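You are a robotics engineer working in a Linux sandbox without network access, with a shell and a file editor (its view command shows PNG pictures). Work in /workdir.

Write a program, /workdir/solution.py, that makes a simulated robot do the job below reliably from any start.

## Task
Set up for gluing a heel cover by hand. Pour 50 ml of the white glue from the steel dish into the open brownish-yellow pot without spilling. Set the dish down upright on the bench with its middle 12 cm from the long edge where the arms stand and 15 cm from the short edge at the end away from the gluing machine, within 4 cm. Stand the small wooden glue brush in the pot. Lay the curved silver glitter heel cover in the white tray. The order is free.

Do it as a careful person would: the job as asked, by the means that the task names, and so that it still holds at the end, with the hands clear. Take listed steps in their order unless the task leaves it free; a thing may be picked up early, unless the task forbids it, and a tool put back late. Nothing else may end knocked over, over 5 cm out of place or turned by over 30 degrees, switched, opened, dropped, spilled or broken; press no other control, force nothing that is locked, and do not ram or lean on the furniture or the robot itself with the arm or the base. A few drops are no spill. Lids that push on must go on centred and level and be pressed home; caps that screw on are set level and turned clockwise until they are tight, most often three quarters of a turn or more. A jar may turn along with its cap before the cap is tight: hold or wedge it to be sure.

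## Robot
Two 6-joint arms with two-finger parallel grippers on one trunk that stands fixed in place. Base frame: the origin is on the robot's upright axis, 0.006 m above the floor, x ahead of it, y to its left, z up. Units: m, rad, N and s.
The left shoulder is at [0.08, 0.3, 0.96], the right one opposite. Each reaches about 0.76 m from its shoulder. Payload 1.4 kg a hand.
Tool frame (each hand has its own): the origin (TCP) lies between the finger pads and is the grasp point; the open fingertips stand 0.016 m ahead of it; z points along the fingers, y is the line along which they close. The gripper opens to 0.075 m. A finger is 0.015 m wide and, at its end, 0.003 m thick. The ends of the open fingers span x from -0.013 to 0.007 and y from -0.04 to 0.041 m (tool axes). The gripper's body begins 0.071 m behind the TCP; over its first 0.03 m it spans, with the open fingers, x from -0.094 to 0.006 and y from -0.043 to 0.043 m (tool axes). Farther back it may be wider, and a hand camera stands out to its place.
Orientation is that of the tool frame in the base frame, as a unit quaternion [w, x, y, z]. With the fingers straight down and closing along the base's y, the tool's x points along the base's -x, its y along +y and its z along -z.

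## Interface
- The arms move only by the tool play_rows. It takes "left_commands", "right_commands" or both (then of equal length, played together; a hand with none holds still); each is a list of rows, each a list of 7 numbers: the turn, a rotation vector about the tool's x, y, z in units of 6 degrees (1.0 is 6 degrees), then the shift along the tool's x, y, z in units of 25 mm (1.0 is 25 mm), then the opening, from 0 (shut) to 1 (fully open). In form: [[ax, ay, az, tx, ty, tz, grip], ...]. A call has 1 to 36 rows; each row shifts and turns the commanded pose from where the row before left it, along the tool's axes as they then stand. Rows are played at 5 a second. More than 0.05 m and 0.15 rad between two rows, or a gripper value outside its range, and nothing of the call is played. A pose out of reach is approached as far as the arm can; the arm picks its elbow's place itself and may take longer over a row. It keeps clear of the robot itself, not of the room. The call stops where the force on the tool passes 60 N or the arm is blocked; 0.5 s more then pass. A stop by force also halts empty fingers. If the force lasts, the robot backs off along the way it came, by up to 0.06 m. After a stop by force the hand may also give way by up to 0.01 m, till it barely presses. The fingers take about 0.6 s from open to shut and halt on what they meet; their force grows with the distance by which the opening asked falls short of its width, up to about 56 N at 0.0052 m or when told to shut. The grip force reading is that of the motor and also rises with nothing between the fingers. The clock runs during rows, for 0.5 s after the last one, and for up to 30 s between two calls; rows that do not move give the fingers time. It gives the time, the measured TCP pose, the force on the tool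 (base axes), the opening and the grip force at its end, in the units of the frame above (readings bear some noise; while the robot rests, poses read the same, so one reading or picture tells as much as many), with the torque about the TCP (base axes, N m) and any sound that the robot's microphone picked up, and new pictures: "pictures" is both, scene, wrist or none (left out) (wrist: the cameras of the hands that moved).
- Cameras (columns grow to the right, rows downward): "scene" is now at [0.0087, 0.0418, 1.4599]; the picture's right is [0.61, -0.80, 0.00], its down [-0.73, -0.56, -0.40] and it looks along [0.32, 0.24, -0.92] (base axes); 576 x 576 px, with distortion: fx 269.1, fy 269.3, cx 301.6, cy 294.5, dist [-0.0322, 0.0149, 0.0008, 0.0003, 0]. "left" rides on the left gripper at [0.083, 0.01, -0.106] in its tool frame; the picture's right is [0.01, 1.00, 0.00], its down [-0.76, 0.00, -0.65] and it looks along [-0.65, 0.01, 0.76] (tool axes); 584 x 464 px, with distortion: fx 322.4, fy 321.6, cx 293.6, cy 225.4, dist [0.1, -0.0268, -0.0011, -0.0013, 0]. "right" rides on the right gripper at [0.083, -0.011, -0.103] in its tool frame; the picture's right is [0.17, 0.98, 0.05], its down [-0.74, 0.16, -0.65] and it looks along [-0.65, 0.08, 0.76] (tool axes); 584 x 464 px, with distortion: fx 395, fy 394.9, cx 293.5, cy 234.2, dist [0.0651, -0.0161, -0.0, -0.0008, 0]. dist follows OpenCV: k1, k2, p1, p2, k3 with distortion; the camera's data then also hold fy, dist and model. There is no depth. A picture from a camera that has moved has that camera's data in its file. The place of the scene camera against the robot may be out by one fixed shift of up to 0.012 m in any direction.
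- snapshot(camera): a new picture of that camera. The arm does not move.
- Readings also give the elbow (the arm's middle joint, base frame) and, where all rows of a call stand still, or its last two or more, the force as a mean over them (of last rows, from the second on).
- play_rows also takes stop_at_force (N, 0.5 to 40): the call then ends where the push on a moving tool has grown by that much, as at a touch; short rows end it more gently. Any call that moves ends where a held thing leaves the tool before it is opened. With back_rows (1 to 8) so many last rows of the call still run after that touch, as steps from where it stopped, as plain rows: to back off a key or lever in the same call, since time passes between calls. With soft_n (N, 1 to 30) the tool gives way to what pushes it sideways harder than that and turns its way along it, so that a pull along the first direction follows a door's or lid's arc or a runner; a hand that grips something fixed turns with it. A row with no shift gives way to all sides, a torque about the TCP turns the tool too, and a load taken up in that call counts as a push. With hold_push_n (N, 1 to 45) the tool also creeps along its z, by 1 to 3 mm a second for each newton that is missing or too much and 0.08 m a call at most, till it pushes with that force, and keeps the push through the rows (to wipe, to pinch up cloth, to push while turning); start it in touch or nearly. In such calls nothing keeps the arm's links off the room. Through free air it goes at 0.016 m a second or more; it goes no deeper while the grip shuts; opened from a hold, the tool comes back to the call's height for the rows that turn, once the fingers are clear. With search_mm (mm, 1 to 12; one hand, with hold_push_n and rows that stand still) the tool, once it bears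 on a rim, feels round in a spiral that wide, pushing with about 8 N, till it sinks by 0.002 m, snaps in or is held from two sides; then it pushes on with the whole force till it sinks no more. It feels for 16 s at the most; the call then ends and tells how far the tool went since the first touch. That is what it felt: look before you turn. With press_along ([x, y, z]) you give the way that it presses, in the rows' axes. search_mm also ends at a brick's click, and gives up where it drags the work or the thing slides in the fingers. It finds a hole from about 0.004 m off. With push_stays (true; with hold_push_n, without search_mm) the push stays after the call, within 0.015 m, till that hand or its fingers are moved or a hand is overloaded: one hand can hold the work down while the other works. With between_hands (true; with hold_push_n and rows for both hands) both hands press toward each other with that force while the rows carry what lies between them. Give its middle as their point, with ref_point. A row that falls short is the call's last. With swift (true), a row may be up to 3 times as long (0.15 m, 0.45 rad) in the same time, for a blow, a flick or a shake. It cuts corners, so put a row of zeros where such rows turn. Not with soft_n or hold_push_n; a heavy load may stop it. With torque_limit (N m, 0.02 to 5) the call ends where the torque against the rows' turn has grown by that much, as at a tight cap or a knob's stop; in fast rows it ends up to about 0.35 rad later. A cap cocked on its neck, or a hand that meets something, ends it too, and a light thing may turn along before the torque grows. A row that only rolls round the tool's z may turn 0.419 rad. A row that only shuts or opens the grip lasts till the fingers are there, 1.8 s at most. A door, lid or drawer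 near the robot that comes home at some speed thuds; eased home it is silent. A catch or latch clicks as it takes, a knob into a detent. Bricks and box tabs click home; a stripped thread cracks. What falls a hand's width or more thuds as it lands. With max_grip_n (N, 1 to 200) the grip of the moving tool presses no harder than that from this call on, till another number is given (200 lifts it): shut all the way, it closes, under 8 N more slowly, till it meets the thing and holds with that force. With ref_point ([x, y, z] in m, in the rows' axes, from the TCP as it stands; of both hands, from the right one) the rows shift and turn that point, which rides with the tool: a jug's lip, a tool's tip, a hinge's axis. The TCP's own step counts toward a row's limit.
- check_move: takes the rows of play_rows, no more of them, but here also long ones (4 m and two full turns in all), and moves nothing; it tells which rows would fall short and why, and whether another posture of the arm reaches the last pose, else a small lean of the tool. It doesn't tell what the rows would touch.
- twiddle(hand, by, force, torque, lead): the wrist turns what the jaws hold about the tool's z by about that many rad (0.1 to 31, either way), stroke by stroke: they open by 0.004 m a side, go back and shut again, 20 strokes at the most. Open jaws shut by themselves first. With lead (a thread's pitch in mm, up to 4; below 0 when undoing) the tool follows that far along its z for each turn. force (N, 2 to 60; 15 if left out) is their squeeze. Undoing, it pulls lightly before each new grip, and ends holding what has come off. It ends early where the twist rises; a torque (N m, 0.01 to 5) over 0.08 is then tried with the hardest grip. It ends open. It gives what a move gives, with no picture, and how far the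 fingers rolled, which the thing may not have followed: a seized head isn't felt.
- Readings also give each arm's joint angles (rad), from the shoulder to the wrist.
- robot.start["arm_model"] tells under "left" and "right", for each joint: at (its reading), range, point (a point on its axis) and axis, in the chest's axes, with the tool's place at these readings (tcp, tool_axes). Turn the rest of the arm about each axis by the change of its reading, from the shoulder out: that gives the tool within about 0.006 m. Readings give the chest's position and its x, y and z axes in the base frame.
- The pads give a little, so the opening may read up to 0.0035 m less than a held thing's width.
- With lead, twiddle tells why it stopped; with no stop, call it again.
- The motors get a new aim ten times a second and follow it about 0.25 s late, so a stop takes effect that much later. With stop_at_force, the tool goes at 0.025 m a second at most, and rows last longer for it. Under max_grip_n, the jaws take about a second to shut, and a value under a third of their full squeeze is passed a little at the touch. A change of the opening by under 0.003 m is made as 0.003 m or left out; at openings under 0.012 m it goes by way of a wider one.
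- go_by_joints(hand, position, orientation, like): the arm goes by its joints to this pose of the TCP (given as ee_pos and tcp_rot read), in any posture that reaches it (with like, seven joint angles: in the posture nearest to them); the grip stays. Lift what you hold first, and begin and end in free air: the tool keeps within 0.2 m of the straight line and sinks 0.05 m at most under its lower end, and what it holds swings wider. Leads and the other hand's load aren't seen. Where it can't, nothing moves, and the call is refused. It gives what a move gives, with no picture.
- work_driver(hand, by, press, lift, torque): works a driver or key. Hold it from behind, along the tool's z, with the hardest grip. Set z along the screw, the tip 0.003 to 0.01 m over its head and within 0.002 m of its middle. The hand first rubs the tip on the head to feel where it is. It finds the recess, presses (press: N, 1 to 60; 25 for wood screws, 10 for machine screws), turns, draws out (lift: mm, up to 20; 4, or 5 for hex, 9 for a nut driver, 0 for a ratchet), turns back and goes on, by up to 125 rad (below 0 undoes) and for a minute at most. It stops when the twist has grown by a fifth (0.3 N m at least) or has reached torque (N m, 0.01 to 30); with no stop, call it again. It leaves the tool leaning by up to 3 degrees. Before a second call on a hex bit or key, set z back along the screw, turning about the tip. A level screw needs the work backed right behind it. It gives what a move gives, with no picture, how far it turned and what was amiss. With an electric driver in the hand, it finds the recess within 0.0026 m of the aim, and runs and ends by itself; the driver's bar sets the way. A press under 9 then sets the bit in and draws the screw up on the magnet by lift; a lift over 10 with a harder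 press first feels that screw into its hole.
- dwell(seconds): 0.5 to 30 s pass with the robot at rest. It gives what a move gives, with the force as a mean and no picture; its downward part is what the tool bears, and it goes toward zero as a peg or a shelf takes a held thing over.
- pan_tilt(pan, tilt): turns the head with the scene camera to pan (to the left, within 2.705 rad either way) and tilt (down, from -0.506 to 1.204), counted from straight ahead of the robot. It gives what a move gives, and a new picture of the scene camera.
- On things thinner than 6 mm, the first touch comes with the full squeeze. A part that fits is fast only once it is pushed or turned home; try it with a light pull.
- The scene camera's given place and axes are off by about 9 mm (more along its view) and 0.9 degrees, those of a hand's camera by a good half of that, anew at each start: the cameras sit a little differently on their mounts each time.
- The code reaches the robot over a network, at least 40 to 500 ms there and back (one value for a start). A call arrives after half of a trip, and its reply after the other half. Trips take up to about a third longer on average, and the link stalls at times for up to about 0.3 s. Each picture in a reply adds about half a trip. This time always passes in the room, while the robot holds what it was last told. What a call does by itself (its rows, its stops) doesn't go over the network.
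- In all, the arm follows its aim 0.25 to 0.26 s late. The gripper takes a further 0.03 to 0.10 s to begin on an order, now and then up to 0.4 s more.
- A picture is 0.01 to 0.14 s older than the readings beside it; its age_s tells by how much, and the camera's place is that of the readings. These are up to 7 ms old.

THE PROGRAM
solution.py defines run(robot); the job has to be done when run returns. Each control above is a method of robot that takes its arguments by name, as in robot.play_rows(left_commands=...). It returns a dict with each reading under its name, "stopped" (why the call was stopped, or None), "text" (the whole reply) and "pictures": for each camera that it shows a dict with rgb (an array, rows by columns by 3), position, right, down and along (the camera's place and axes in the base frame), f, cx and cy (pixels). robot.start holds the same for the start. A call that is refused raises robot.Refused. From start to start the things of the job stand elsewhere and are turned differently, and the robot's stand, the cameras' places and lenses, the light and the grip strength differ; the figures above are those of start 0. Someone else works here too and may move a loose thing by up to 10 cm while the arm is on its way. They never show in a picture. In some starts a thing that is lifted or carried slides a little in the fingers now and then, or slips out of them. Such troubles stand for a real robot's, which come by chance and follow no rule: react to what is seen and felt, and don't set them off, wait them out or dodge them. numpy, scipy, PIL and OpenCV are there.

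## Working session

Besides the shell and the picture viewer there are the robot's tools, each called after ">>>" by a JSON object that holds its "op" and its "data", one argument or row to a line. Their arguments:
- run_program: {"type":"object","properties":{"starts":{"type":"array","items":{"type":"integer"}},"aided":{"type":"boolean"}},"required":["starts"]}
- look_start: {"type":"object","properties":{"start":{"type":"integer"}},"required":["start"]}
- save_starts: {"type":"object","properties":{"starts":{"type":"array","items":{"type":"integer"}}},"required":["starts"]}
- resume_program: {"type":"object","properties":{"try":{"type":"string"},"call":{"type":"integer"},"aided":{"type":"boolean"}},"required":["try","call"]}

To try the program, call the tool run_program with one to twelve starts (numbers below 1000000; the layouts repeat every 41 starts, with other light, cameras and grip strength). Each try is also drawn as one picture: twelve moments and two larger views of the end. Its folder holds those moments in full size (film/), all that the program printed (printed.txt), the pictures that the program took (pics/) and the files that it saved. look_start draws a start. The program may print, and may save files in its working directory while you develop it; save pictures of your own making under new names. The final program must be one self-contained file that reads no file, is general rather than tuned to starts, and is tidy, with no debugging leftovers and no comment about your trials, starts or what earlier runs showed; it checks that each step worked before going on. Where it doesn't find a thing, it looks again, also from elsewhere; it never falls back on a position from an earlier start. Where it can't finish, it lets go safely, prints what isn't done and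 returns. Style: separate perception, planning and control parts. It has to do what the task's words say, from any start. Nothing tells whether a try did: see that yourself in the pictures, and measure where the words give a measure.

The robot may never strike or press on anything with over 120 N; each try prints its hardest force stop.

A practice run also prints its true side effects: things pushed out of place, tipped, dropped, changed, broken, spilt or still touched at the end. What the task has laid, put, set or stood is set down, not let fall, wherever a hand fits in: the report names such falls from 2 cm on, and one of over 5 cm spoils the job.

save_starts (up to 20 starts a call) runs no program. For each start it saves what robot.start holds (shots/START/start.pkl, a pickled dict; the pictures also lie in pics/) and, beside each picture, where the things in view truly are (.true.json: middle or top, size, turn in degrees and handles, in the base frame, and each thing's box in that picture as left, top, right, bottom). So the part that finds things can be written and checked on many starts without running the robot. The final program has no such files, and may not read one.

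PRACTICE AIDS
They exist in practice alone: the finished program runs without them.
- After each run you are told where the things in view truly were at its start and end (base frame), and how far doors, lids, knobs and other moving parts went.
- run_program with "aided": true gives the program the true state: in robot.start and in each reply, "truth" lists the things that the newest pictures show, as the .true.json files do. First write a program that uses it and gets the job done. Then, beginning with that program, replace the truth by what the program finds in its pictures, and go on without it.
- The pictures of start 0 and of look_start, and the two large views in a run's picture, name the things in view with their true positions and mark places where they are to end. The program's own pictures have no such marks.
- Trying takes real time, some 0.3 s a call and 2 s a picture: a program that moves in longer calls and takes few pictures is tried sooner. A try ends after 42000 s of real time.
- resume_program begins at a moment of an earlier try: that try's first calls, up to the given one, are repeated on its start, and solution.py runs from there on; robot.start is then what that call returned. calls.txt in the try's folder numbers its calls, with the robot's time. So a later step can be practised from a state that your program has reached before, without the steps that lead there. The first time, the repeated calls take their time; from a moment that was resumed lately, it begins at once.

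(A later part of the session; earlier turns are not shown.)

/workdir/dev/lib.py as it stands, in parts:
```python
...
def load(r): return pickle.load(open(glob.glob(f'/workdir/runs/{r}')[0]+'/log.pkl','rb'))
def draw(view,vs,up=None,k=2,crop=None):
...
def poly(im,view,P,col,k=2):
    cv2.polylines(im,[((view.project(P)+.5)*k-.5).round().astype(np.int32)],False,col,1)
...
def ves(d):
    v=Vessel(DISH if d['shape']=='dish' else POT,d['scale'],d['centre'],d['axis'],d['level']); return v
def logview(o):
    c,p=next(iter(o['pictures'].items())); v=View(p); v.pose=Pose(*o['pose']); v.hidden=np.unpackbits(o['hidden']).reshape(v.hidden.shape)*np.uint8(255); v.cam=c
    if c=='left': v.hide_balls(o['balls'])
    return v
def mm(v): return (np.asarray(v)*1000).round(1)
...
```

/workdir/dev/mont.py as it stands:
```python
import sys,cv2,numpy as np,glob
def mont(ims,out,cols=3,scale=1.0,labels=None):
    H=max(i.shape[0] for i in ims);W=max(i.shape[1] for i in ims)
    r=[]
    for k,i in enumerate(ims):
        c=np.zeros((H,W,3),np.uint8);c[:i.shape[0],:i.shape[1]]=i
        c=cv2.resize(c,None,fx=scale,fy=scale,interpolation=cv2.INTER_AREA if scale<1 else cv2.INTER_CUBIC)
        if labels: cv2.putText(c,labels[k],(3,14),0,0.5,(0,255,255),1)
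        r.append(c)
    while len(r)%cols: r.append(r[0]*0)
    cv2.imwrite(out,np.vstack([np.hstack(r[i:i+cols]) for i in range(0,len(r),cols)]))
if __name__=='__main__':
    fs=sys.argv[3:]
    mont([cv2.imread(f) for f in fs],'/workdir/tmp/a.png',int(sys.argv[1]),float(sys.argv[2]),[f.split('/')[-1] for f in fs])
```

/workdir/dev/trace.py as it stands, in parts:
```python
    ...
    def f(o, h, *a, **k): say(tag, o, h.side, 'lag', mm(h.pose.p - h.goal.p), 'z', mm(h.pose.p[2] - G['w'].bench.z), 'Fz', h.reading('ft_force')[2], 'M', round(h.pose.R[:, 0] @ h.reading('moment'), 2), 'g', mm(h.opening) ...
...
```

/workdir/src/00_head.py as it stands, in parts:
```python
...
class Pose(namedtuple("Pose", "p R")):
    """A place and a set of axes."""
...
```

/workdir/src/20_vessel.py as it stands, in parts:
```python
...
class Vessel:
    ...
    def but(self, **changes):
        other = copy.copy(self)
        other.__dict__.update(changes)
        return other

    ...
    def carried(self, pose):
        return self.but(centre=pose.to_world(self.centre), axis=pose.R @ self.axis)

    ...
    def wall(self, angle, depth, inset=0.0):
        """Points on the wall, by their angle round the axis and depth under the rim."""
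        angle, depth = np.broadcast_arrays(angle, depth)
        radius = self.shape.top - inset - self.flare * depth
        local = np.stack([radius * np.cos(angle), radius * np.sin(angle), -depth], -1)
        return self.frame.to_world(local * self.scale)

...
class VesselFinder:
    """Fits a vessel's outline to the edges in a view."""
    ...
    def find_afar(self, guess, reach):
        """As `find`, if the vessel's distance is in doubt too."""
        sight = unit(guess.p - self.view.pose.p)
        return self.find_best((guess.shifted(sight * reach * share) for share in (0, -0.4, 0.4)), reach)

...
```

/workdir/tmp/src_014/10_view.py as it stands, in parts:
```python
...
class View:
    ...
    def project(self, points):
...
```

```bash
cd /workdir && cat src/30_flat.py; ls runs | tail -30; cat dev/lib.py dev/trace.py dev/shim.py
```

```text
# ---- things that lie flat ---------------------------------------------------
def mirrored(half, flip):
    """A closed outline from one half of it."""
    half = np.array(half, float) * 1e-3
    return tuple(map(tuple, np.vstack([half, half[::-1] * flip, half[:1]])))


def paleness(tone):
    return np.maximum(tone @ np.float32([0.3, -1.0, 1.0]), -0.05)


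def yellowness(tone):
    return np.maximum(tone @ np.float32([0.3, 0.0, -1.0]), -0.05)


# Outlines run anticlockwise (mm).  The brush's head is toward +x, the cover's back toward +y.
Pattern = namedtuple("Pattern", "name outline height feature least")
COVER = Pattern("heel cover", mirrored(
    [(0, -14.5), (20, -16.5), (40, -22), (73, -30), (79, -19), (80, -8), (60, 2), (40, 9), (20, 13),
     (0, 14.5)], [-1, 1]), 0.001, paleness, 0.55)
BRUSH = Pattern("brush", mirrored(
    [(-57.5, -3), (-30, -4.8), (0, -4.6), (13, -3.8), (14, -7.5), (31, -7.5), (57.5, -9.5)],
    [1, -1]), BRUSH_RADIUS, yellowness, 0.5)
TRAY = Pattern("tray", mirrored(
    [(-85, -38), (-82, -46), (-73, -50), (73, -50), (82, -46), (85, -38)], [1, -1]), TRAY_SIZE[2], paleness, 0.5)

Sighting = namedtuple("Sighting", "pose size score")


def along_outline(outline, spacing):
    """Evenly spaced points of an outline and its inward normals there."""
    run = np.r_[0, np.cumsum(np.linalg.norm(np.diff(outline, axis=0), axis=1))]
    marks = np.linspace(0, run[-1], int(run[-1] / spacing) + 2)
    points = np.c_[np.interp(marks, run, outline[:, 0]), np.interp(marks, run, outline[:, 1])]
    return (points[1:] + points[:-1]) / 2, unit(np.diff(points, axis=0)) @ [[0, 1], [-1, 0]]


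class Chart:
    """A view redrawn from above, as if all that it shows lay in one level plane."""

    def __init__(self, view, frame, xs, ys, cell):
        self.frame, self.cell, self.corner = frame, cell, np.array([xs[0], ys[0]])
        self.x, self.y = np.meshgrid(np.arange(*xs, cell), np.arange(*ys, cell))
        self.points = frame.to_world(np.stack([self.x, self.y, 0 * self.x], -1))
        pixels = view.project(self.points)
        self.shown = view.shows(pixels)
        self.tone = tones(sample(blur(view.rgb, 0.6), pixels))

    def slopes(self, feature, soft=0.15):
        """The feature's gradient, with all clear edges of about unit length."""
        smooth = blur(feature, 1.0)
        slope = np.stack([cv2.Sobel(smooth, -1, 1, 0), cv2.Sobel(smooth, -1, 0, 1)], -1)
        weight = morph(self.shown, cv2.MORPH_ERODE, 1) / (np.linalg.norm(slope, axis=-1) + soft)
        return (slope * weight[..., None]).astype(np.float32)

    def match(self, outline, slopes, angles, allowed, ample=0.7):
        """Where an outline, higher inside than outside, best follows the slopes.

        Its score suffers if less than an ample share of it shows.
        """
        points, normals = along_outline(outline, self.cell)
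        half = int(np.linalg.norm(points, axis=1).max() / self.cell) + 1
        best = (-1.0,)
        for angle in angles:
            spin = turn_z(angle)[:2, :2].T
            columns, rows = (np.round(points @ spin / self.cell).astype(int) + half).T
            kernel = np.zeros((2 * half + 1, 2 * half + 1, 2), np.float32)
            np.add.at(kernel, (rows, columns), normals @ spin)
            score = allowed * sum(cv2.filter2D(slopes[..., i], -1, kernel[..., i],
                                               borderType=cv2.BORDER_CONSTANT) for i in range(2))
            at = score.argmax()
            best = max(best, (score.flat[at], self.x.flat[at], self.y.flat[at], angle))

        def cells(x):
            return (points @ turn_z(x[2])[:2, :2].T * x[3] + x[:2] - self.corner) / self.cell

        def agreement(x):
            return (sample(slopes, cells(x)) * (normals @ turn_z(x[2])[:2, :2].T)).sum(1).mean()

        start = np.r_[best[1:], 1.0]
        steps = np.vstack([np.zeros(4), np.diag([self.cell, self.cell, 0.03, 0.03])])
        x = minimize(lambda x: 4 * (x[3] - 1) ** 2 - agreement(x), start, method="Nelder-Mead",
                     options=dict(initial_simplex=start + steps, xatol=2e-4, fatol=1e-3)).x
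        shown = sample(self.shown.astype(np.float32), cells(x)).mean()
        return Sighting(self.frame @ Pose(np.r_[x[:2], 0], turn_z(x[2])), x[3],
                        agreement(x) / max(shown, ample))


class Bench(namedtuple("Bench", "frame scale")):
    """The bench top.  Its frame is at the front corner away from the machine, y to the back."""

    @property
    def z(self):
        return self.frame.p[2]

    @property
    def strip(self):
        return STRIP_WIDTH * self.scale

    @property
    def goal(self):
        return self.frame.to_world([-GOAL_FROM_END, GOAL_FROM_FRONT, 0])

    def chart(self, view, height, near=None, reach=0.0):
        """A chart of the bare strip, or of a part of it, with tones taken against the wood's."""
        middle = self.frame.to_world([-0.5, 0.15, 0]) if near is None else near
        cell = np.clip(0.7 * np.linalg.norm(middle - view.pose.p) / view.lens[0, 0], 0.0015, 0.0025)
        x, y, _ = self.frame.to_local(middle)
        wide, deep = (0.6, 0.28) if near is None else (reach, reach)
        chart = Chart(view, self.frame.raised(height), (x - wide, x + wide), (y - deep, y + deep), cell)
        bare = chart.tone[chart.shown & (chart.y > 0) & (chart.y < self.strip) & (chart.x < 0)]
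        if len(bare) < 500:
            return None
        warmth = bare[:, 1] - bare[:, 2]
        chart.tone -= np.median(bare[warmth >= np.percentile(warmth, 25)], axis=0)
        return chart


def find_flat(view, bench, pattern, known=None):
    """The pose of a flat thing on the bench, anywhere or not far from a known pose, or None."""
    chart = bench.chart(view, pattern.height * bench.scale, known and known.p, 0.22)
    if chart is None:
        return None
    chart.shown &= (chart.y > -0.06) & (chart.x < -0.005)
    outline, slopes = np.multiply(pattern.outline, bench.scale), chart.slopes(pattern.feature(chart.tone))
    yaw = bearing(bench.frame.R.T @ known.R[:, 0]) if known else 0.0
    half = 90 if pattern is TRAY else 180
    likely = (chart.y > -0.015) * (chart.x < -0.04) * np.where(chart.y < bench.strip - 0.02, 1.0, 0.5)
    found = chart.match(outline, slopes, yaw + np.radians(np.arange(-half, half, 5)), likely,
                        ample=0.45 if pattern is TRAY else 0.7)     # the trunk may hide half of the tray
    least = pattern.least
    if known:
        same = chart.match(outline, slopes, yaw + np.radians([-5, 0, 5]),
                           np.linalg.norm((chart.points - known.p) * FLAT, axis=-1) < 0.02, ample=0.4)
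        if same.score >= found.score:
            found, least = same, 0.8 * least
    pose = found.pose if found.score > least else None
    return pattern is COVER and found.score < 0.7 and find_creased(chart, bench, yaw) or pose


def find_creased(chart, bench, yaw):
    """The pose of a cover that doesn't lie flat, from the two ends of its pale patch, or None."""
    pale = morph(chart.shown & (blur(paleness(chart.tone), 1.0) > 0.3), cv2.MORPH_CLOSE, 2)
    for patch in blobs(pale, 0.0015 / chart.cell ** 2):
        points = np.c_[chart.x[patch], chart.y[patch], np.zeros(patch.sum())]
        middle = points.mean(0)
        _, spread, axes = np.linalg.svd(points - middle, full_matrices=False)
        along = (points - middle) @ axes[0] * np.sign(axes[0] @ heading(yaw))
        ends = [points[abs(along - at) < 0.008] for at in (-0.032, 0.032)]
        if len(points) * chart.cell ** 2 < 0.0065 and 0 < middle[1] < bench.strip and spread[0] > 1.35 * spread[1] \
                and min(map(len, ends)) > 10:
            first, last = (end.mean(0) for end in ends)
            return chart.frame @ Pose((first + last) / 2, turn_z(bearing(last - first)))
    return None


def cover_share(view, tray, scale):
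    """The share of the tray's smooth floor that shows the cover's edges and glitter."""
    span = np.outer(TRAY_SIZE[:2] / 2 - 0.018, [-scale, scale])
    chart = Chart(view, tray.raised((0.012 - TRAY_SIZE[2]) * scale), *span, 0.001)
    eye = view.pose.p
    clear = eye[0] + (chart.points[..., 0] - eye[0]) * (eye[2] - TRUNK[0, 2]) / (eye[2] - tray.p[2]) > TRUNK[1, 0] + 0.01
    detail = np.linalg.norm(blur(chart.tone, 1.0) - blur(chart.tone, 2.5), axis=-1)[chart.shown & clear]
    return (detail > 0.018).mean() if len(detail) else 0.0


def changed_share(before, after):
    """The share of a vessel's opening that looks unlike it did, narrow fringes aside."""
    change, inside = after[0] - before[0], before[1]
    change -= np.median(change[inside], axis=0)
    return morph(inside & (np.linalg.norm(change, axis=-1) > 0.25), cv2.MORPH_OPEN, 1).sum() / inside.sum()


def find_edge(chart, axis, around, span, reach=0.03):
    """How clearly and where, near a guess, the colour changes along a whole straight line of the chart."""
    tone, shown = (a if axis == 0 else a.swapaxes(0, 1) for a in (chart.tone, chart.shown))
    across, along = (chart.x[0], chart.y[:, 0]) if axis == 0 else (chart.y[:, 0], chart.x[0])
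    rows = (along > span[0]) & (along < span[1])
    smooth = cv2.blur(tone[rows], (1, 9)) * np.float32([0.5, 2, 2])
    step = np.linalg.norm(smooth[:, 4:] - smooth[:, :-4], axis=-1)
    step *= shown[rows, 4:] & shown[rows, :-4]
    strength = (step / (step + 0.15)).mean(0) * np.exp(-((across[2:-2] - around) / reach) ** 2)
    peak = slice(max(strength.argmax() - 2, 0), strength.argmax() + 3)
    return strength.max(), np.average(across[2:-2][peak], weights=strength[peak] ** 4 + 1e-12)


def find_shore(view, floor):
    """How clearly and where, along the x axis of a dish's floor, bluish steel gives way to glue."""
    chart = Chart(view, floor, (-0.027, 0.031), (-0.018, 0.018), 0.0005)
    blue = cv2.blur(chart.tone[..., 2], (5, 9))
    step = np.median(blue[:, :-8] - blue[:, 8:], axis=0)
    peak = slice(max(step.argmax() - 4, 0), step.argmax() + 5)
    return step.max(), np.average(chart.x[0, 4:-4][peak], weights=step[peak] ** 4 + 1e-18)


def read_tilt(view, dish):
    """The tilt of a pouring dish, from where the glue's shore crosses its floor, or None."""
    down = unit(np.cross(np.cross(UP, dish.axis), dish.axis))
    floor = Pose(dish.p - dish.axis * DISH.depth * dish.scale, np.c_[down, np.cross(dish.axis, down), dish.axis])
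    chart = Chart(view, floor, (-0.055, 0.055), (-0.055, 0.055), 0.0008)
    bare = np.array([heading(a)[:2] for a in np.radians(np.arange(90, 271, 10))]) * DISH.foot * dish.scale
    found = chart.match(bare, chart.slopes(chart.tone[..., 0], 0.5), [0], np.hypot(chart.x, chart.y) < 0.012)
    clear, at = max(find_shore(view, Pose(found.pose.p, floor.R @ turn_z(skew))) for skew in np.arange(-4, 5) * 0.05)
    if found.score < 0.45 or clear < 0.008:
        return None
    return math.atan2(DISH.depth, DISH.top - DISH.wall - 0.7 * GLUE_HEAD - at / found.size / dish.scale)


def find_bench(view):
    """The bench, from the corner of its white mat and its own edges, or None."""
    chart = Chart(view, Pose(UP * BENCH_HEIGHT, np.eye(3)), (0.1, 1.5), (-0.8, 0.7), 0.005)
    usual, bright = np.percentile(chart.tone[chart.shown, 0], [40, 97])
    white = np.clip(((chart.tone[..., 0] - usual) / (bright - usual) - 0.3) * 2, 0, 1) * chart.shown
    middle = np.array([-0.2, 0.1])
    corner = np.array([(-0.6, 0.0), (0.0, 0.0), (0.0, 0.45)]) - middle
    mat = chart.match(corner, chart.slopes(white, 0.8), np.radians(np.arange(-135, 0, 1.5)),
                      blur(white, 12) > 0.15)
    if mat.score < 0.3:
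        return None
    frame = mat.pose @ Pose(np.r_[-middle * mat.size - [0, STRIP_WIDTH], 0], np.eye(3))
    chart = Chart(view, frame, (-0.65, 0.1), (-0.1, 0.36), 0.002)
    front, back = (find_edge(chart, 1, y, (-0.6, -0.02))[1] for y in (0.0, STRIP_WIDTH))
    corner = frame.to_world([find_edge(chart, 0, 0.005, (0.02, 0.24))[1], front, 0])
    # A larger bench is also higher, so the strip's apparent width gives both.
    eye = view.pose.p[2]
    size = (back - front) / STRIP_WIDTH / (eye - BENCH_HEIGHT)
    scale = size * eye / (1 + size * BENCH_HEIGHT)
    return Bench(Pose(view.at_height(corner, BENCH_HEIGHT * scale), frame.R), scale)


def find_vessel(view, bench, shape, near=None, reach=0.12):
    """A vessel that stands on the bench, found by its colour and then its outline, or None."""
    chart = bench.chart(view, shape.height * bench.scale * 0.6, near, reach + 0.05)
    if chart is None:
        return None
    if shape is POT:
        like = np.clip(-chart.tone[..., 2] / 0.8, 0, 1) * (chart.tone[..., 0] < 0.15) * chart.shown
    else:
        like = np.clip(paleness(chart.tone) / 0.25, 0, 1) * chart.shown
    inner, outer = (cv2.filter2D(like, -1, kernel / kernel.sum())
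                    for kernel in (disc(shape.top * 0.95 / chart.cell), disc(shape.top * 1.5 / chart.cell)))
    score = (inner - outer) * ((chart.y > 0) & (chart.y < bench.strip + 0.05) & (chart.x < 0))
    finder, found = VesselFinder(view), []
    while score.max() > 0.1 and len(found) < 5:
        spot = chart.points.reshape(-1, 3)[score.argmax()]
        score[np.linalg.norm(chart.points - spot, axis=-1) < 0.06] = 0
        guess = Vessel(shape, bench.scale, spot + UP * shape.height * bench.scale * 0.4,
                       level=0.022 if shape is DISH else None)
        vessel = finder.find_filled(guess, 0.025) if shape is DISH else finder.find(guess, 0.025)
        if vessel and abs(vessel.centre[2] - guess.centre[2]) > 0.12 * (view.pose.p[2] - bench.z):
            vessel = None
        if vessel and vessel.support > 0.85:
            return vessel
        found.append(vessel)
    return max((v for v in found if v and v.support > 0.68), key=lambda v: v.support, default=None)


011_start22
012_start22
013_start0
013_start6
014_start12
014_start25
014_start3
014_start7
015_start3
016_start10
016_start19
016_start25
016_start44
017_start29
018_start16
018_start29
018_start44
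018_start7
019_start16
019_start29
019_start44
019_start7
020_start21
020_start22
020_start23
020_start28
020_start30
020_start36
020_start37
020_start5
import glob,pickle,json,sys,time
import numpy as np
np.set_printoptions(precision=4, suppress=True, linewidth=170)
for f in sorted(glob.glob('/workdir/src/[0-9]*.py')): exec(compile(open(f).read(),f,'exec'))
from mont import mont
def toolpose(o,h):
    l=o.get('last',o); q=l[h+'_tcp_rot']
    return Pose(np.array(l[h+'_ee_pos']),Rotation.from_quat([*q[1:],q[0]]).as_matrix())
def truth(s): return {t['name']:t for t in json.load(open(f'/workdir/shots/{s%41}/pics/000_scene.true.json'))['things']}
def load(r): return pickle.load(open(glob.glob(f'/workdir/runs/{r}')[0]+'/log.pkl','rb'))
def draw(view,vs,up=None,k=2,crop=None):
    im=cv2.resize(view.rgb[...,::-1],None,fx=k,fy=k,interpolation=cv2.INTER_CUBIC); P=[]
    for v in vs:
        if v is None: continue
        e=v.edges(view.pose.p); px,n=v.trace(view,e,up); P.append(px)
        for p,kk in zip(px[::2],e[::2,0]): cv2.circle(im,tuple(((p+.5)*k-.5).round().astype(int)),1,[(0,255,0),(255,255,0),(255,0,0),(255,0,255),(0,0,255)][int(kk)],-1)
    if crop and P:
        P=np.vstack(P); c=(P.min(0)+P.max(0))/2*k; w=int(np.ptp(P,axis=0).max()*k*1.2); im=cv2.resize(cv2.getRectSubPix(im,(w,w),tuple(map(float,c.round()))),(crop,crop),interpolation=cv2.INTER_AREA)
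    elif crop: im=cv2.resize(im,(crop,crop),interpolation=cv2.INTER_AREA)
    return im
def true_bench(s):
    b=truth(s)['bench back strip']; u=-heading(radians(b['yaw']))
    return Bench(Pose(np.array(b['top'])+u*b['size'][0]*(.5+.05/1.32)-np.cross(UP,u)*(b['size'][1]/2+.017),np.c_[u,np.cross(UP,u),UP]),b['size'][0]/1.32)
def poly(im,view,P,col,k=2):
    cv2.polylines(im,[((view.project(P)+.5)*k-.5).round().astype(np.int32)],False,col,1)
def outl(im,view,pat,pose,s,col=(0,255,0),k=2): poly(im,view,pose.to_world(np.c_[np.array(pat.outline)*s,np.zeros(len(pat.outline))]),col,k)
def true_places(s,T=None):
    T=T or truth(s); b=true_bench(s); P={}
    for sh,nm in ((DISH,'steel glue dish'),(POT,'yellow glue pot')): P[sh]=Vessel(sh,b.scale,np.r_[T[nm]['centre'][:2],b.z+sh.height*b.scale],level=.022 if sh is DISH else None)
    for pat,nm in ((BRUSH,'glue brush'),(TRAY,'white work tray')): P[pat]=Pose(np.r_[T[nm]['centre'][:2],b.z+pat.height*b.scale],turn_z(radians(T[nm]['yaw'])))
    c=T['long glitter heel cover']; oc=np.array(c['own_corners']); P[COVER]=Pose(np.r_[c['centre'][:2],b.z+.001],turn_z(bearing(oc[2]-oc[1])))
    return b,P
def ves(d):
    v=Vessel(DISH if d['shape']=='dish' else POT,d['scale'],d['centre'],d['axis'],d['level']); return v
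def logview(o):
    c,p=next(iter(o['pictures'].items())); v=View(p); v.pose=Pose(*o['pose']); v.hidden=np.unpackbits(o['hidden']).reshape(v.hidden.shape)*np.uint8(255); v.cam=c
    if c=='left': v.hide_balls(o['balls'])
    return v
def mm(v): return (np.asarray(v)*1000).round(1)
import os; exec(os.environ.get('SET',''))

# ---- dev trace ----
def mm(v): return (np.asarray(v) * 1000).round(1)
TRUE = {'dish': 'steel glue dish', 'pot': 'yellow glue pot', 'heel cover': 'long glitter heel cover', 'brush': 'glue brush', 'tray': 'white work tray'}
G = {}
OUT = __import__('io').StringIO()
def say(*a):
    for f in [OUT] + [None] * (a[0] in ('RECOVER', 'poured', 'dumped', 'scale')): print(f"[{len(G['r'].log)-1:3d} {G['r'].last['clock']:6.1f}]", *a, file=f)
def hook(cls, name, after=None, before=None):
    f = getattr(cls, name) if isinstance(cls, type) else globals()[name]
    def g(*a, **k):
        if before: before(*a, **k)
        t = time.process_time()
        try: o = f(*a, **k)
        except Trouble as e:
            if not getattr(e, 'said', 0): e.said = 1; say('!!', name, type(e).__name__, e)
            raise
        G['dt'] = time.process_time() - t
        if after:
            try: after(o, *a, **k)
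            except Exception as e: print('hook', name, repr(e))
        return o
    if isinstance(cls, type): setattr(cls, name, g)
    else: globals()[name] = g
def vs(v): return f"sup {getattr(v,'support',0):.2f}" + (f" lev {v.level*1000:.1f} ml {v.content():.1f} shore {getattr(v,'shore',0):.2f}" if v.level else '')
def a_note(o, w, view, thing, place):
    p = w.places[thing]; t = G['r'].T.get(TRUE[thing.name]); c = p.p - UP * (p.height / 2 if isinstance(p, Vessel) else .015 if thing is TRAY else 0)
    say('note', thing.name, c.round(3), 'd', round(np.linalg.norm(view.pose.p - p.p), 2), vs(p) if isinstance(p, Vessel) else f"yaw {np.degrees(bearing(p.R[:,0])):.0f} {G.get('flat')}", 'err', t and mm(c - t['centre']), G.pop('droop', ''))
def a_flat(o, *a, **k): G['flat'] = G.get('flat', '')[-10:] + f' {o.size:.2f}/{o.score:.2f}'
def st(tag):
    def f(o, h, *a, **k): say(tag, o, h.side, 'lag', mm(h.pose.p - h.goal.p), 'z', mm(h.pose.p[2] - G['w'].bench.z), 'Fz', h.reading('ft_force')[2], 'M', round(h.pose.R[:, 0] @ h.reading('moment'), 2), 'g', mm(h.opening), h.reading('finger_force'))
    return f
def plain(x): return dict(x.__dict__, shape=x.shape.name) if isinstance(x, Vessel) else tuple(x) if x is not None else None
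def a_view(v, *a, **k):
    w = G['w']; s = G.get('step')
    G['r'].log[-1][1].update(pose=tuple(v.pose), hidden=np.packbits(v.hidden > 0), bench=w.bench and (tuple(w.bench.frame), w.bench.scale), places={t.name: plain(p) for t, p in w.places.items()},
        tools={h.side: tuple(h.pose) for h in (w.hand, w.other)}, balls=w.hand.balls, in_hand=plain(getattr(s, 'in_hand', None)), T=dict(G['r'].T))
def b_do(s): G['step'] = s; G['r'].tag = type(s).__name__; say('=====', s.words)
hook(Workplace, '__init__', before=lambda w, r: G.update(w=w)); hook(Workplace, 'note', a_note); hook(Chart, 'match', a_flat); hook(None, 'find_creased', lambda o, *a: say('creased', o and o.p))
hook(Workplace, 'calibrate', lambda o, w: say('scale', round(w.bench.scale, 4), 'true', G['r'].T and round(G['r'].T['bench back strip']['size'][0] / 1.32, 4), 'head', mm(w.head_shift), 'cam', mm(w.hand.camera_shifts).tolist(), 'goal', w.bench.goal))
hook(Workplace, 'sight', lambda o, w, arm, t: o or say('not seen', t.name))
hook(Workplace, 'watch_pot', lambda o, w: say('watch offset', mm(w.other.model.offset), 'cam', mm(w.other.camera_shifts).tolist()))
hook(Workplace, 'home_in'); hook(Workplace, 'check_pot'); hook(Arm, 'play'); hook(Arm, 'follow')
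hook(ArmModel, 'learn_upright', lambda o, m, *a: G.update(droop=np.degrees(m.droop[:2]).round(1)))
hook(VesselFinder, 'support', lambda o, *a: o < .8 and say('pot support', round(o, 2)))
hook(StandBrush, 'bring_over_pot', lambda o, s: say('over pot', mm(s.in_hand.p)))
hook(Workplace, 'land_at', lambda o, w, a, *x: say('landed', mm(a.model.offset), mm(a.camera_shifts).tolist()))
hook(PourGlue, 'take_stock', lambda o, s: s.poured and say('poured', 'stock', round(s.poured, 1)))
hook(Arm, 'look', a_view); hook(Workplace, 'head_view', a_view)
for n in ('touch_down', 'press_evenly', 'set_grip'): hook(Arm, n, st(n))
hook(DishStep, 'measure_hold', lambda o, s, *a: say('hold', mm(hold_depth(s.in_hand)), 'axis', np.degrees(s.arm.pose.R @ s.in_hand.axis)[:2].round(1), 'g', mm(s.arm.opening), 'trim', mm(s.arm.trim), 'lag', mm(s.arm.pose.p - s.arm.goal.p)))
for n in ('plan_cover', 'plan_brush', 'plan_dish'): hook(None, n, lambda o, *a, n=n: say(n, o and (round(float(o[0]), 2), round(np.degrees(angle_between(o[1].R[:, 2], -UP))), bool(getattr(o, 'stopover', 0))), f"{G['dt']:.1f}s"))
def subclasses(c): return [x for s in c.__subclasses__() for x in [s] + subclasses(s)]
for c in subclasses(Step):
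    if 'do' in c.__dict__: hook(c, 'do', before=b_do)
def a_rec(s):
    e = __import__('sys').exc_info()[1]; say('RECOVER', repr(e))
    if not isinstance(e, Trouble): traceback.print_exc(file=__import__('sys').stdout)
hook(Step, 'recover', before=a_rec)
hook(None, 'cover_share', lambda o, *a: say('cover share', round(o, 2)))
hook(PourGlue, 'aim', lambda o, s, **k: say('aim off', mm(s.pot.p - s.work.places[POT].p), 'tilt', np.degrees([s.tilt, angle_between(s.arm.pose.R @ s.in_hand.axis, UP), G.pop('read', 0) or 0, s.tilt_error]).round(1), 'lag', mm(s.arm.pose.p - s.arm.goal.p), G.get('best')))
hook(None, 'read_tilt', lambda o, *a: G.update(read=o)); hook(VesselFinder, "find_afar", lambda o, *a: G.update(best=o and vs(o)))
hook(None, 'changed_share', lambda o, *a: say('changed', round(o, 3)))
hook(PourGlue, 'meter', lambda o, s, *a: say('poured', round(s.poured, 1)))
job = run
def extra(w): pass
def run(robot):
    r = G['r'] = Proxy(robot)
    try: job(r); r.tag = 'extra'; extra(G['w'])
    except Exception: traceback.print_exc(file=__import__('sys').stdout)
    finally: r.save(); open('trace.txt', 'w').write(OUT.getvalue())

# ---- dev shim ----
import pickle, time, traceback
np.set_printoptions(precision=4, suppress=True, linewidth=170)
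class Proxy:
    def __init__(s, robot):
        s._r = robot; s.start = robot.start; s.Refused = robot.Refused; s.log = [('start', dict(robot.start))]; s.T = {}; s.tag = ''
        s.last = dict(robot.start); s.note(robot.start); s.t0 = time.time(); s.extra = {}
    def note(s, o):
        for x in o.get('truth') or []: s.T[x['name']] = x
    def __getattr__(s, name):
        f = getattr(s._r, name)
        def g(**k):
            t = time.time(); o = f(**k); d = dict(o); s.note(o)
            if 'left_ee_pos' in o: s.last = {a: b for a, b in o.items() if a not in ('pictures', 'truth', 'text')}
            d.update(last=s.last, args=k, control=name, wall=(t - s.t0, time.time() - t),
                     stack='/'.join(f.name for f in traceback.extract_stack()[-7:-1]))
            for a, b in s.extra.items(): d[a] = b()
            s.log.append((s.tag, d)); return o
        return g
    def save(s): pickle.dump(s.log, open('log.pkl', 'wb')); print('wall', round(time.time() - s.t0), 'clock', s.last['clock'], 'calls', len(s.log))
```

```bash
cd /workdir && grep -n "body" -B8 runs/020_start28/trace.txt | head -90; grep -l check_move dev/*.py runs/*/calls.txt 2>/dev/null | head
```

```text
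(no output)
```

```bash
cd /workdir && awk -v a=85 -v b=112 '{n=substr($0,2,3)+0} n>=a&&n<=b' runs/020_start23/trace.txt; grep -n "aim off\|RECOVER" runs/020_start23/trace.txt; cat dev/v_pour.py
```

```text
[ 89  137.7] set_grip None right lag [3.4 1.4 2.2] z 36.7 Fz 0.9 M -0.09 g 4.8 57.8
[ 94  143.4] hold 22.4 axis [2.8 2.4] g 4.8 trim [ 7.7 -1.  15.3] lag [0.6 0.7 3.4]
[ 96  146.5] hold 22.4 axis [3.1 0.6] g 4.8 trim [ 7.7 -1.  15.3] lag [ 1.2  0.5 -6.9]
[101  155.3] hold 22.4 axis [1.5 0.6] g 4.8 trim [3.6 4.4 3.3] lag [-0.3  1.2 -1.6]
[105  161.8] aim off [0. 0. 0.] tilt [22.8 21.1  0.   0. ] lag [ 0.1 -0.4 -1.4] sup 0.54
[106  167.7] !! do Trouble the dish doesn't show beside the pot
[106  167.7] RECOVER Trouble("the dish doesn't show beside the pot")
[109  175.2] hold 22.4 axis [ 2.  -0.4] g 4.8 trim [ 6.  2. 27.] lag [-0.3  3.  23.5]
43:[105  161.8] aim off [0. 0. 0.] tilt [22.8 21.1  0.   0. ] lag [ 0.1 -0.4 -1.4] sup 0.54
45:[106  167.7] RECOVER Trouble("the dish doesn't show beside the pot")
62:[161  252.3] aim off [0. 0. 0.] tilt [22.9 20.2  0.   0. ] lag [-0.7 -0.7 -0.9] sup 0.56
64:[162  258.2] RECOVER Trouble("the dish doesn't show beside the pot")
81:[218  345.3] aim off [0. 0. 0.] tilt [23.1 21.4  0.   0. ] lag [ 0.6 -0.5 -0.7] sup 0.56
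83:[219  351.2] RECOVER Trouble("the dish doesn't show beside the pot")
102:[276  440.4] aim off [0. 0. 0.] tilt [23.  20.5  0.   0. ] lag [0.5 0.1 0.8] sup 0.57
104:[277  446.4] RECOVER Trouble("the dish doesn't show beside the pot")
122:[334  535.5] aim off [0. 0. 0.] tilt [23.  20.6  0.   0. ] lag [ 1.1 -0.4 -0.1] sup 0.52
124:[335  541.3] RECOVER Trouble("the dish doesn't show beside the pot")
141:[393  631.0] aim off [16.9 -3.9 -1.5] tilt [22.9 21.7  0.   0. ] lag [-0.3  1.1 -0.1] sup 0.95
142:[398  636.6] aim off [17.3 -5.1 -1.3] tilt [22.9 22.2  0.   0. ] lag [-0.5 -0.6 -3.5] sup 0.95
143:[400  643.5] aim off [15.6 -3.9 -0.4] tilt [38.3 36.8 35.8 -0.7] lag [ 4.8 -0.2 -4.9] sup 0.83
145:[402  648.1] aim off [14.7 -4.  -0. ] tilt [44.4 42.9 42.1 -0.8] lag [ 5.1  0.1 -5.2] sup 0.82
146:[404  652.3] aim off [14.  -4.4 -0.4] tilt [48.8 47.4 45.8 -1.4] lag [ 6.   1.5 -2.9] sup 0.79
148:[406  656.0] aim off [14.7 -5.5 -1.5] tilt [51.6 50.5 48.7 -1.7] lag [ 6.1 -0.2 -2.6] sup 0.85
149:[408  661.5] aim off [14.5 -4.8 -1.5] tilt [53.4 52.3 51.4 -1.1] lag [ 5.5 -1.  -0.9] sup 0.86
from lib import *
ims=[]
for r in sys.argv[1:]:
    L=load(r); T=open(f'/workdir/runs/{r}/trace.txt').read().split('\n')
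    ii=[int(l[1:4]) for l in T if 'aim off' in l]
    for i in [ii[1],ii[2],ii[-3],ii[-1]]:
        o=L[i][1]; v=logview(o); d=ves(o['in_hand']).carried(Pose(*o['tools']['right']))
        c=v.project(d.p-UP*.02); im=cv2.getRectSubPix(v.rgb[...,::-1].copy(),(190,190),tuple(map(float,c.round())))
        im=cv2.resize(im,None,fx=2,fy=2,interpolation=cv2.INTER_CUBIC); cv2.putText(im,f'{r[4:]}:{i}',(4,14),0,.5,(0,0,255),1); ims.append(im)
cv2.imwrite('/workdir/tmp/a.png',np.vstack([np.hstack(ims[k:k+4]) for k in range(0,len(ims),4)]))
```

```bash
cd /workdir && grep -n "RECOVER" -B5 runs/020_start28/trace.txt | head -70; cat > dev/t_aim.py <<'E'
from lib import *
ims=[]
for a in sys.argv[1:]:
    r,i=a.split(':'); L=load(r); o=L[int(i)][1]; v=logview(o); d=ves(o['in_hand']).carried(Pose(*o['tools']['right'])).but(level=None)
    t=time.process_time(); f=VesselFinder(v).find_afar(d,0.045); print(a,f and (f.support,mm(f.p-d.p)),time.process_time()-t)
    im=draw(v,[f],k=2)
    poly(im,v,d.wall(np.linspace(0,6.3,40),0.),(0,0,255))
    h=cv2.resize(v.hidden,None,fx=2,fy=2)>0; im[h]=(im[h]*.6).astype(np.uint8)
    c=v.project(d.p)*2; ims.append(cv2.getRectSubPix(im,(560,560),tuple(map(float,c.round()))))
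cv2.imwrite('/workdir/tmp/a.png',np.hstack(ims))
E
cd dev && python t_aim.py 020_start23:105 020_start23:161 020_start23:393
```

```text
42-[ 92  160.7] hold 18.2 axis [2.2 0.1] g 4.2 trim [ 8.4 -2.4  5.5] lag [ 0.8  0.5 -3.7]
43-[ 97  171.3] hold 18.2 axis [0.6 1. ] g 4.2 trim [2.3 3.4 9.8] lag [ 1.  -0.1  0.6]
44-[100  176.9] pot support 0.27
45-[100  176.9] note pot [ 0.377 -0.135  0.76 ] d 0.43 sup 0.91 err None 
46-[100  176.9] !! check_pot Moved the pot is not where it was
47:[101  182.7] RECOVER Moved('the pot is not where it was')
--
59-[134  239.3] note dish [ 0.428 -0.305  0.745] d 0.18 sup 0.88 lev 22.6 ml 80.4 shore 0.50 err None [-1.8 -4.6]
60-[138  244.9] note dish [ 0.429 -0.305  0.743] d 0.16 sup 0.88 lev 22.3 ml 81.9 shore 0.50 err None [-1.4 -4.7]
61-[145  255.7] set_grip None right lag [3.  0.5 0.7] z 42.5 Fz 1.5 M -0.01 g 4.6 57.3
62-[148  258.8] hold -0.9 axis [4.5 0.6] g 4.6 trim [ 6.4 -2.9  7.1] lag [-1.1  0.2 -1.1]
63-[148  258.8] !! do Trouble the dish has slid in the fingers
64:[148  258.8] RECOVER Trouble('the dish has slid in the fingers')
--
97-[237  418.3] note pot [ 0.363 -0.196  0.761] d 0.23 sup 0.74 err None [-1.  -4.1]
98-[239  420.8] note brush [ 0.273 -0.137  0.721] d 0.24 yaw -58  1.03/0.64 1.03/0.64 err None 
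99-[239  420.8] plan_brush (0.86, 38, False) 0.8s
100-[243  429.2] note brush [ 0.262 -0.134  0.721] d 0.16 yaw -56  0.98/0.74 0.98/0.74 err None 
101-[245  432.4] !! play Trouble the right arm stopped: out of reach
102:[245  432.4] RECOVER Trouble('the right arm stopped: out of reach')
--
104-[248  437.7] note pot [ 0.363 -0.198  0.76 ] d 0.23 sup 0.75 err None [-0.5 -4.3]
105-[250  440.3] note brush [ 0.272 -0.141  0.721] d 0.24 yaw -58  1.01/0.62 1.01/0.62 err None 
106-[250  440.3] plan_brush (0.86, 38, False) 0.8s
107-[254  448.5] note brush [ 0.263 -0.136  0.721] d 0.16 yaw -56  1.00/0.75 1.00/0.75 err None 
108-[256  451.5] !! play Trouble the right arm stopped: out of reach
109:[256  451.5] RECOVER Trouble('the right arm stopped: out of reach')
110-[257  453.7] ===== standing the brush in the pot
111-[259  457.0] note pot [ 0.363 -0.198  0.76 ] d 0.23 sup 0.75 err None [-0.9 -4.1]
112-[261  459.7] note brush [ 0.27  -0.136  0.721] d 0.25 yaw -58  1.03/0.63 1.03/0.63 err None 
113-[261  459.7] plan_brush (0.86, 38, False) 0.8s
114-[263  466.8] !! play Trouble the right arm stopped: out of reach
115:[263  466.8] RECOVER Trouble('the right arm stopped: out of reach')
116-[265  469.8] ===== standing the brush in the pot
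117-[267  472.9] note pot [ 0.363 -0.197  0.76 ] d 0.23 sup 0.75 err None [-1.1 -4.2]
118-[269  475.4] note brush [ 0.27  -0.136  0.721] d 0.24 yaw -58  1.03/0.64 1.03/0.64 err None 
119-[269  475.4] plan_brush (0.86, 38, False) 0.8s
120-[271  482.4] !! play Trouble the right arm stopped: out of reach
121:[271  482.4] RECOVER Trouble('the right arm stopped: out of reach')
--
123-[274  486.9] note pot [ 0.363 -0.197  0.76 ] d 0.23 sup 0.74 err None [-1.1 -4.2]
124-[276  489.5] note brush [ 0.271 -0.136  0.721] d 0.24 yaw -58  1.03/0.63 1.03/0.63 err None 
125-[276  489.5] plan_brush (0.86, 38, False) 0.8s
126-[279  496.8] note brush [ 0.262 -0.135  0.721] d 0.17 yaw -56  0.98/0.75 0.98/0.75 err None 
127-[281  499.9] !! play Trouble the right arm stopped: out of reach
128:[281  499.9] RECOVER Trouble('the right arm stopped: out of reach')
--
130-[284  505.2] note pot [ 0.363 -0.197  0.761] d 0.23 sup 0.76 err None [-1.1 -4.2]
131-[286  507.8] note brush [ 0.273 -0.14   0.721] d 0.24 yaw -59  1.02/0.63 1.02/0.63 err None 
132-[286  507.8] plan_brush (0.86, 38, False) 0.8s
133-[290  516.0] note brush [ 0.262 -0.135  0.721] d 0.16 yaw -56  0.98/0.74 0.98/0.74 err None 
134-[292  519.0] !! play Trouble the right arm stopped: out of reach
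135:[292  519.0] RECOVER Trouble('the right arm stopped: out of reach')
020_start23:105 (np.float64(0.5416666666666666), array([-5.7, 40.9, -5.7])) 0.9664716300000001Traceback (most recent call last):
  File "/workdir/dev/t_aim.py", line 6, in <module>
    im=draw(v,[f],k=2)
  File "/workdir/dev/lib.py", line 15, in draw
    e=v.edges(view.pose.p); px,n=v.trace(view,e,up); P.append(px)
                                 ~~~~~~~^^^^^^^^^^^
TypeError: Vessel.trace() takes 3 positional arguments but 4 were given
```

```bash
cd /workdir/dev && sed -i 's/v.trace(view,e,up)/v.trace(view,e)/' lib.py && python t_aim.py 020_start23:105 020_start23:161 020_start23:393; python - <<'E'
import pickle
L=pickle.load(open('/workdir/runs/020_start28/log.pkl','rb'))
print(L[245][1]['text'])
E
```

```text
020_start23:105 (np.float64(0.5416666666666666), array([-5.7, 40.9, -5.7])) 0.93368218
020_start23:161 (np.float64(0.5583333333333333), array([ -0.7,  31.2, -22.3])) 1.0132264990000002
020_start23:393 (np.float64(0.9459459459459459), array([-16.9,   3.9,   1.5])) 0.22026073000000013
clock: 432.4
left_ee_pos: [0.3276, 0.3948, 1.0218]
left_tcp_rot: [0.084, -0.197, 0.977, 0.003]
left_ft_force: [1.7, 0.7, 0.4]
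left_moment: [0.01, -0.04, 0.02]
left_grip_width: 0.075
left_finger_force: 0.0
left_joint angles: [-0.358, 0.072, 0.0, 1.569, 1.333, 1.552, 0.04]
left_elbow: [0.0958, 0.314, 1.223]
right_ee_pos: [0.2554, -0.1033, 0.7615]
right_tcp_rot: [0.201, 0.435, 0.85, -0.221]
right_ft_force: [-0.1, -0.3, 0.4]
right_moment: [0.02, -0.02, 0.03]
right_grip_width: 0.0264
right_finger_force: 0.1
right_joint angles: [0.929, 0.642, 0.0, 1.972, 0.93, 2.037, 1.97]
right_elbow: [0.167, -0.1571, 1.1709]
chest position: [-0.0, 0.0001, 0.9599]
chest axes: [[1.0, 0.0, 0.0], [0.0, 1.0, 0.0], [0.0, 0.0, 1.0]]
head pan, tilt: [-0.201, 1.0]
```

View /workdir/tmp/a.png

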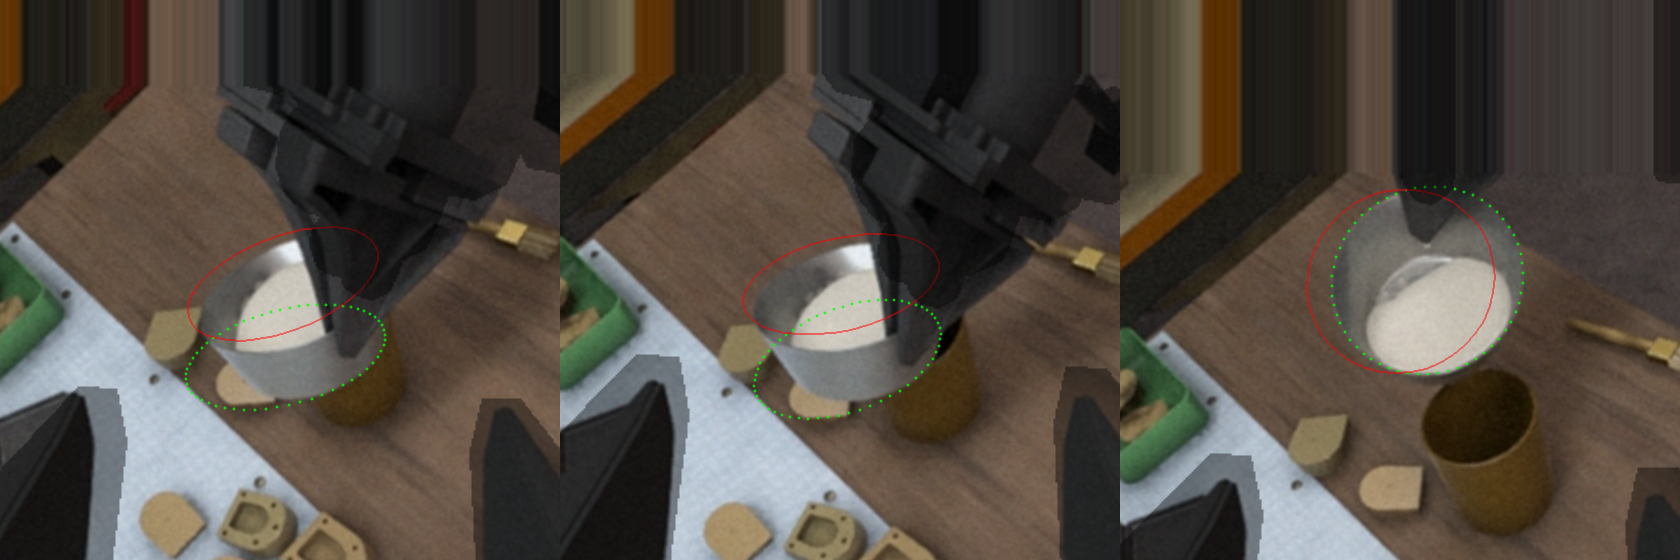

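```bash
cd /workdir/dev && python - <<'E'
import pickle
L=pickle.load(open('/workdir/runs/020_start28/log.pkl','rb'))
for i in (244,255,262): print(L[i][1]['control'],[l for l in L[i][1]['text'].split('\n') if 'reach' in l], L[i][1]['stopped'])
print(L[0][1]['arm_model'])
E
```

```text
play_rows ["right hand out of reach, approached as far as the arm can: row 1 (row 1: the arm would meet the robot's body; short by 0.006 m and 0.017 rad)"] None
play_rows ["right hand out of reach, approached as far as the arm can: row 1 (row 1: the arm would meet the robot's body; short by 0.004 m and 0.017 rad)"] None
play_rows ["right hand out of reach, approached as far as the arm can: row 17 (row 17: the arm would meet the robot's body; short by 0.022 m and 0.052 rad)"] None
{'left': {'at': [0.00559, 0.07261, 0.0, 1.61984, 1.44356, 1.56416, -0.00367], 'range': [[-2.58309, 3.01942], [-1.53589, 2.05949], [0.0, 0.0], [0.03491, 3.05433], [-1.53589, 1.53589], [0.03491, 3.10669], [-2.05949, 2.05949]], 'point': [[0.06, 0.3, -0.0409], [0.08, 0.2999, 0.0], [0.08, 0.2999, 0.0], [0.0991, 0.2998, 0.2633], [0.3496, 0.2984, 0.2932], [0.3895, 0.2982, 0.2194], [0.3502, 0.2981, 0.1839]], 'axis': [[0.0, 0.0, -1.0], [0.0056, 1.0, 0.0], [0.0, 0.0, 0.0], [0.0056, 1.0, 0.0], [0.0056, 1.0, 0.0], [1.0, -0.0056, 0.0057], [-0.0057, 0.0066, 1.0]], 'slides': [False, False, False, False, False, False, False], 'tcp': [0.307, 0.2977, 0.0526], 'tool_axes': [[-0.9999, 0.0092, -0.0057], [0.0093, 0.9999, -0.0066], [0.0057, -0.0066, -1.0]]}, 'right': {'at': [0.17349, 0.08971, 0.0, 1.59994, 1.4392, 1.5619, 0.17453], 'range': [[-2.58309, 3.01942], [-1.53589, 2.05949], [0.0, 0.0], [0.03491, 3.05433], [-1.53589, 1.53589], [0.03491, 3.10669], [-2.05949, 2.05949]], 'point': [[0.06, -0.3, -0.0409], [0.0797, -0.2965, 0.0], [0.0797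, -0.2965, 0.0], [0.103, -0.2924, 0.2629], [0.3496, -0.2492, 0.2935], [0.3895, -0.2423, 0.22], [0.3509, -0.2487, 0.1842]], 'axis': [[0.0, 0.0, 1.0], [-0.1726, 0.985, 0.0], [0.0, 0.0, 0.0], [-0.1726, 0.985, 0.0], [-0.1726, 0.985, 0.0], [-0.9849, -0.1726, -0.0129], [0.0111, 0.011, -0.9999]], 'slides': [False, False, False, False, False, False, False], 'tcp': [0.3084, -0.2472, 0.0527], 'tool_axes': [[-0.9999, 0.001, -0.0111], [0.0009, 0.9999, 0.011], [0.0111, 0.011, -0.9999]]}}
```

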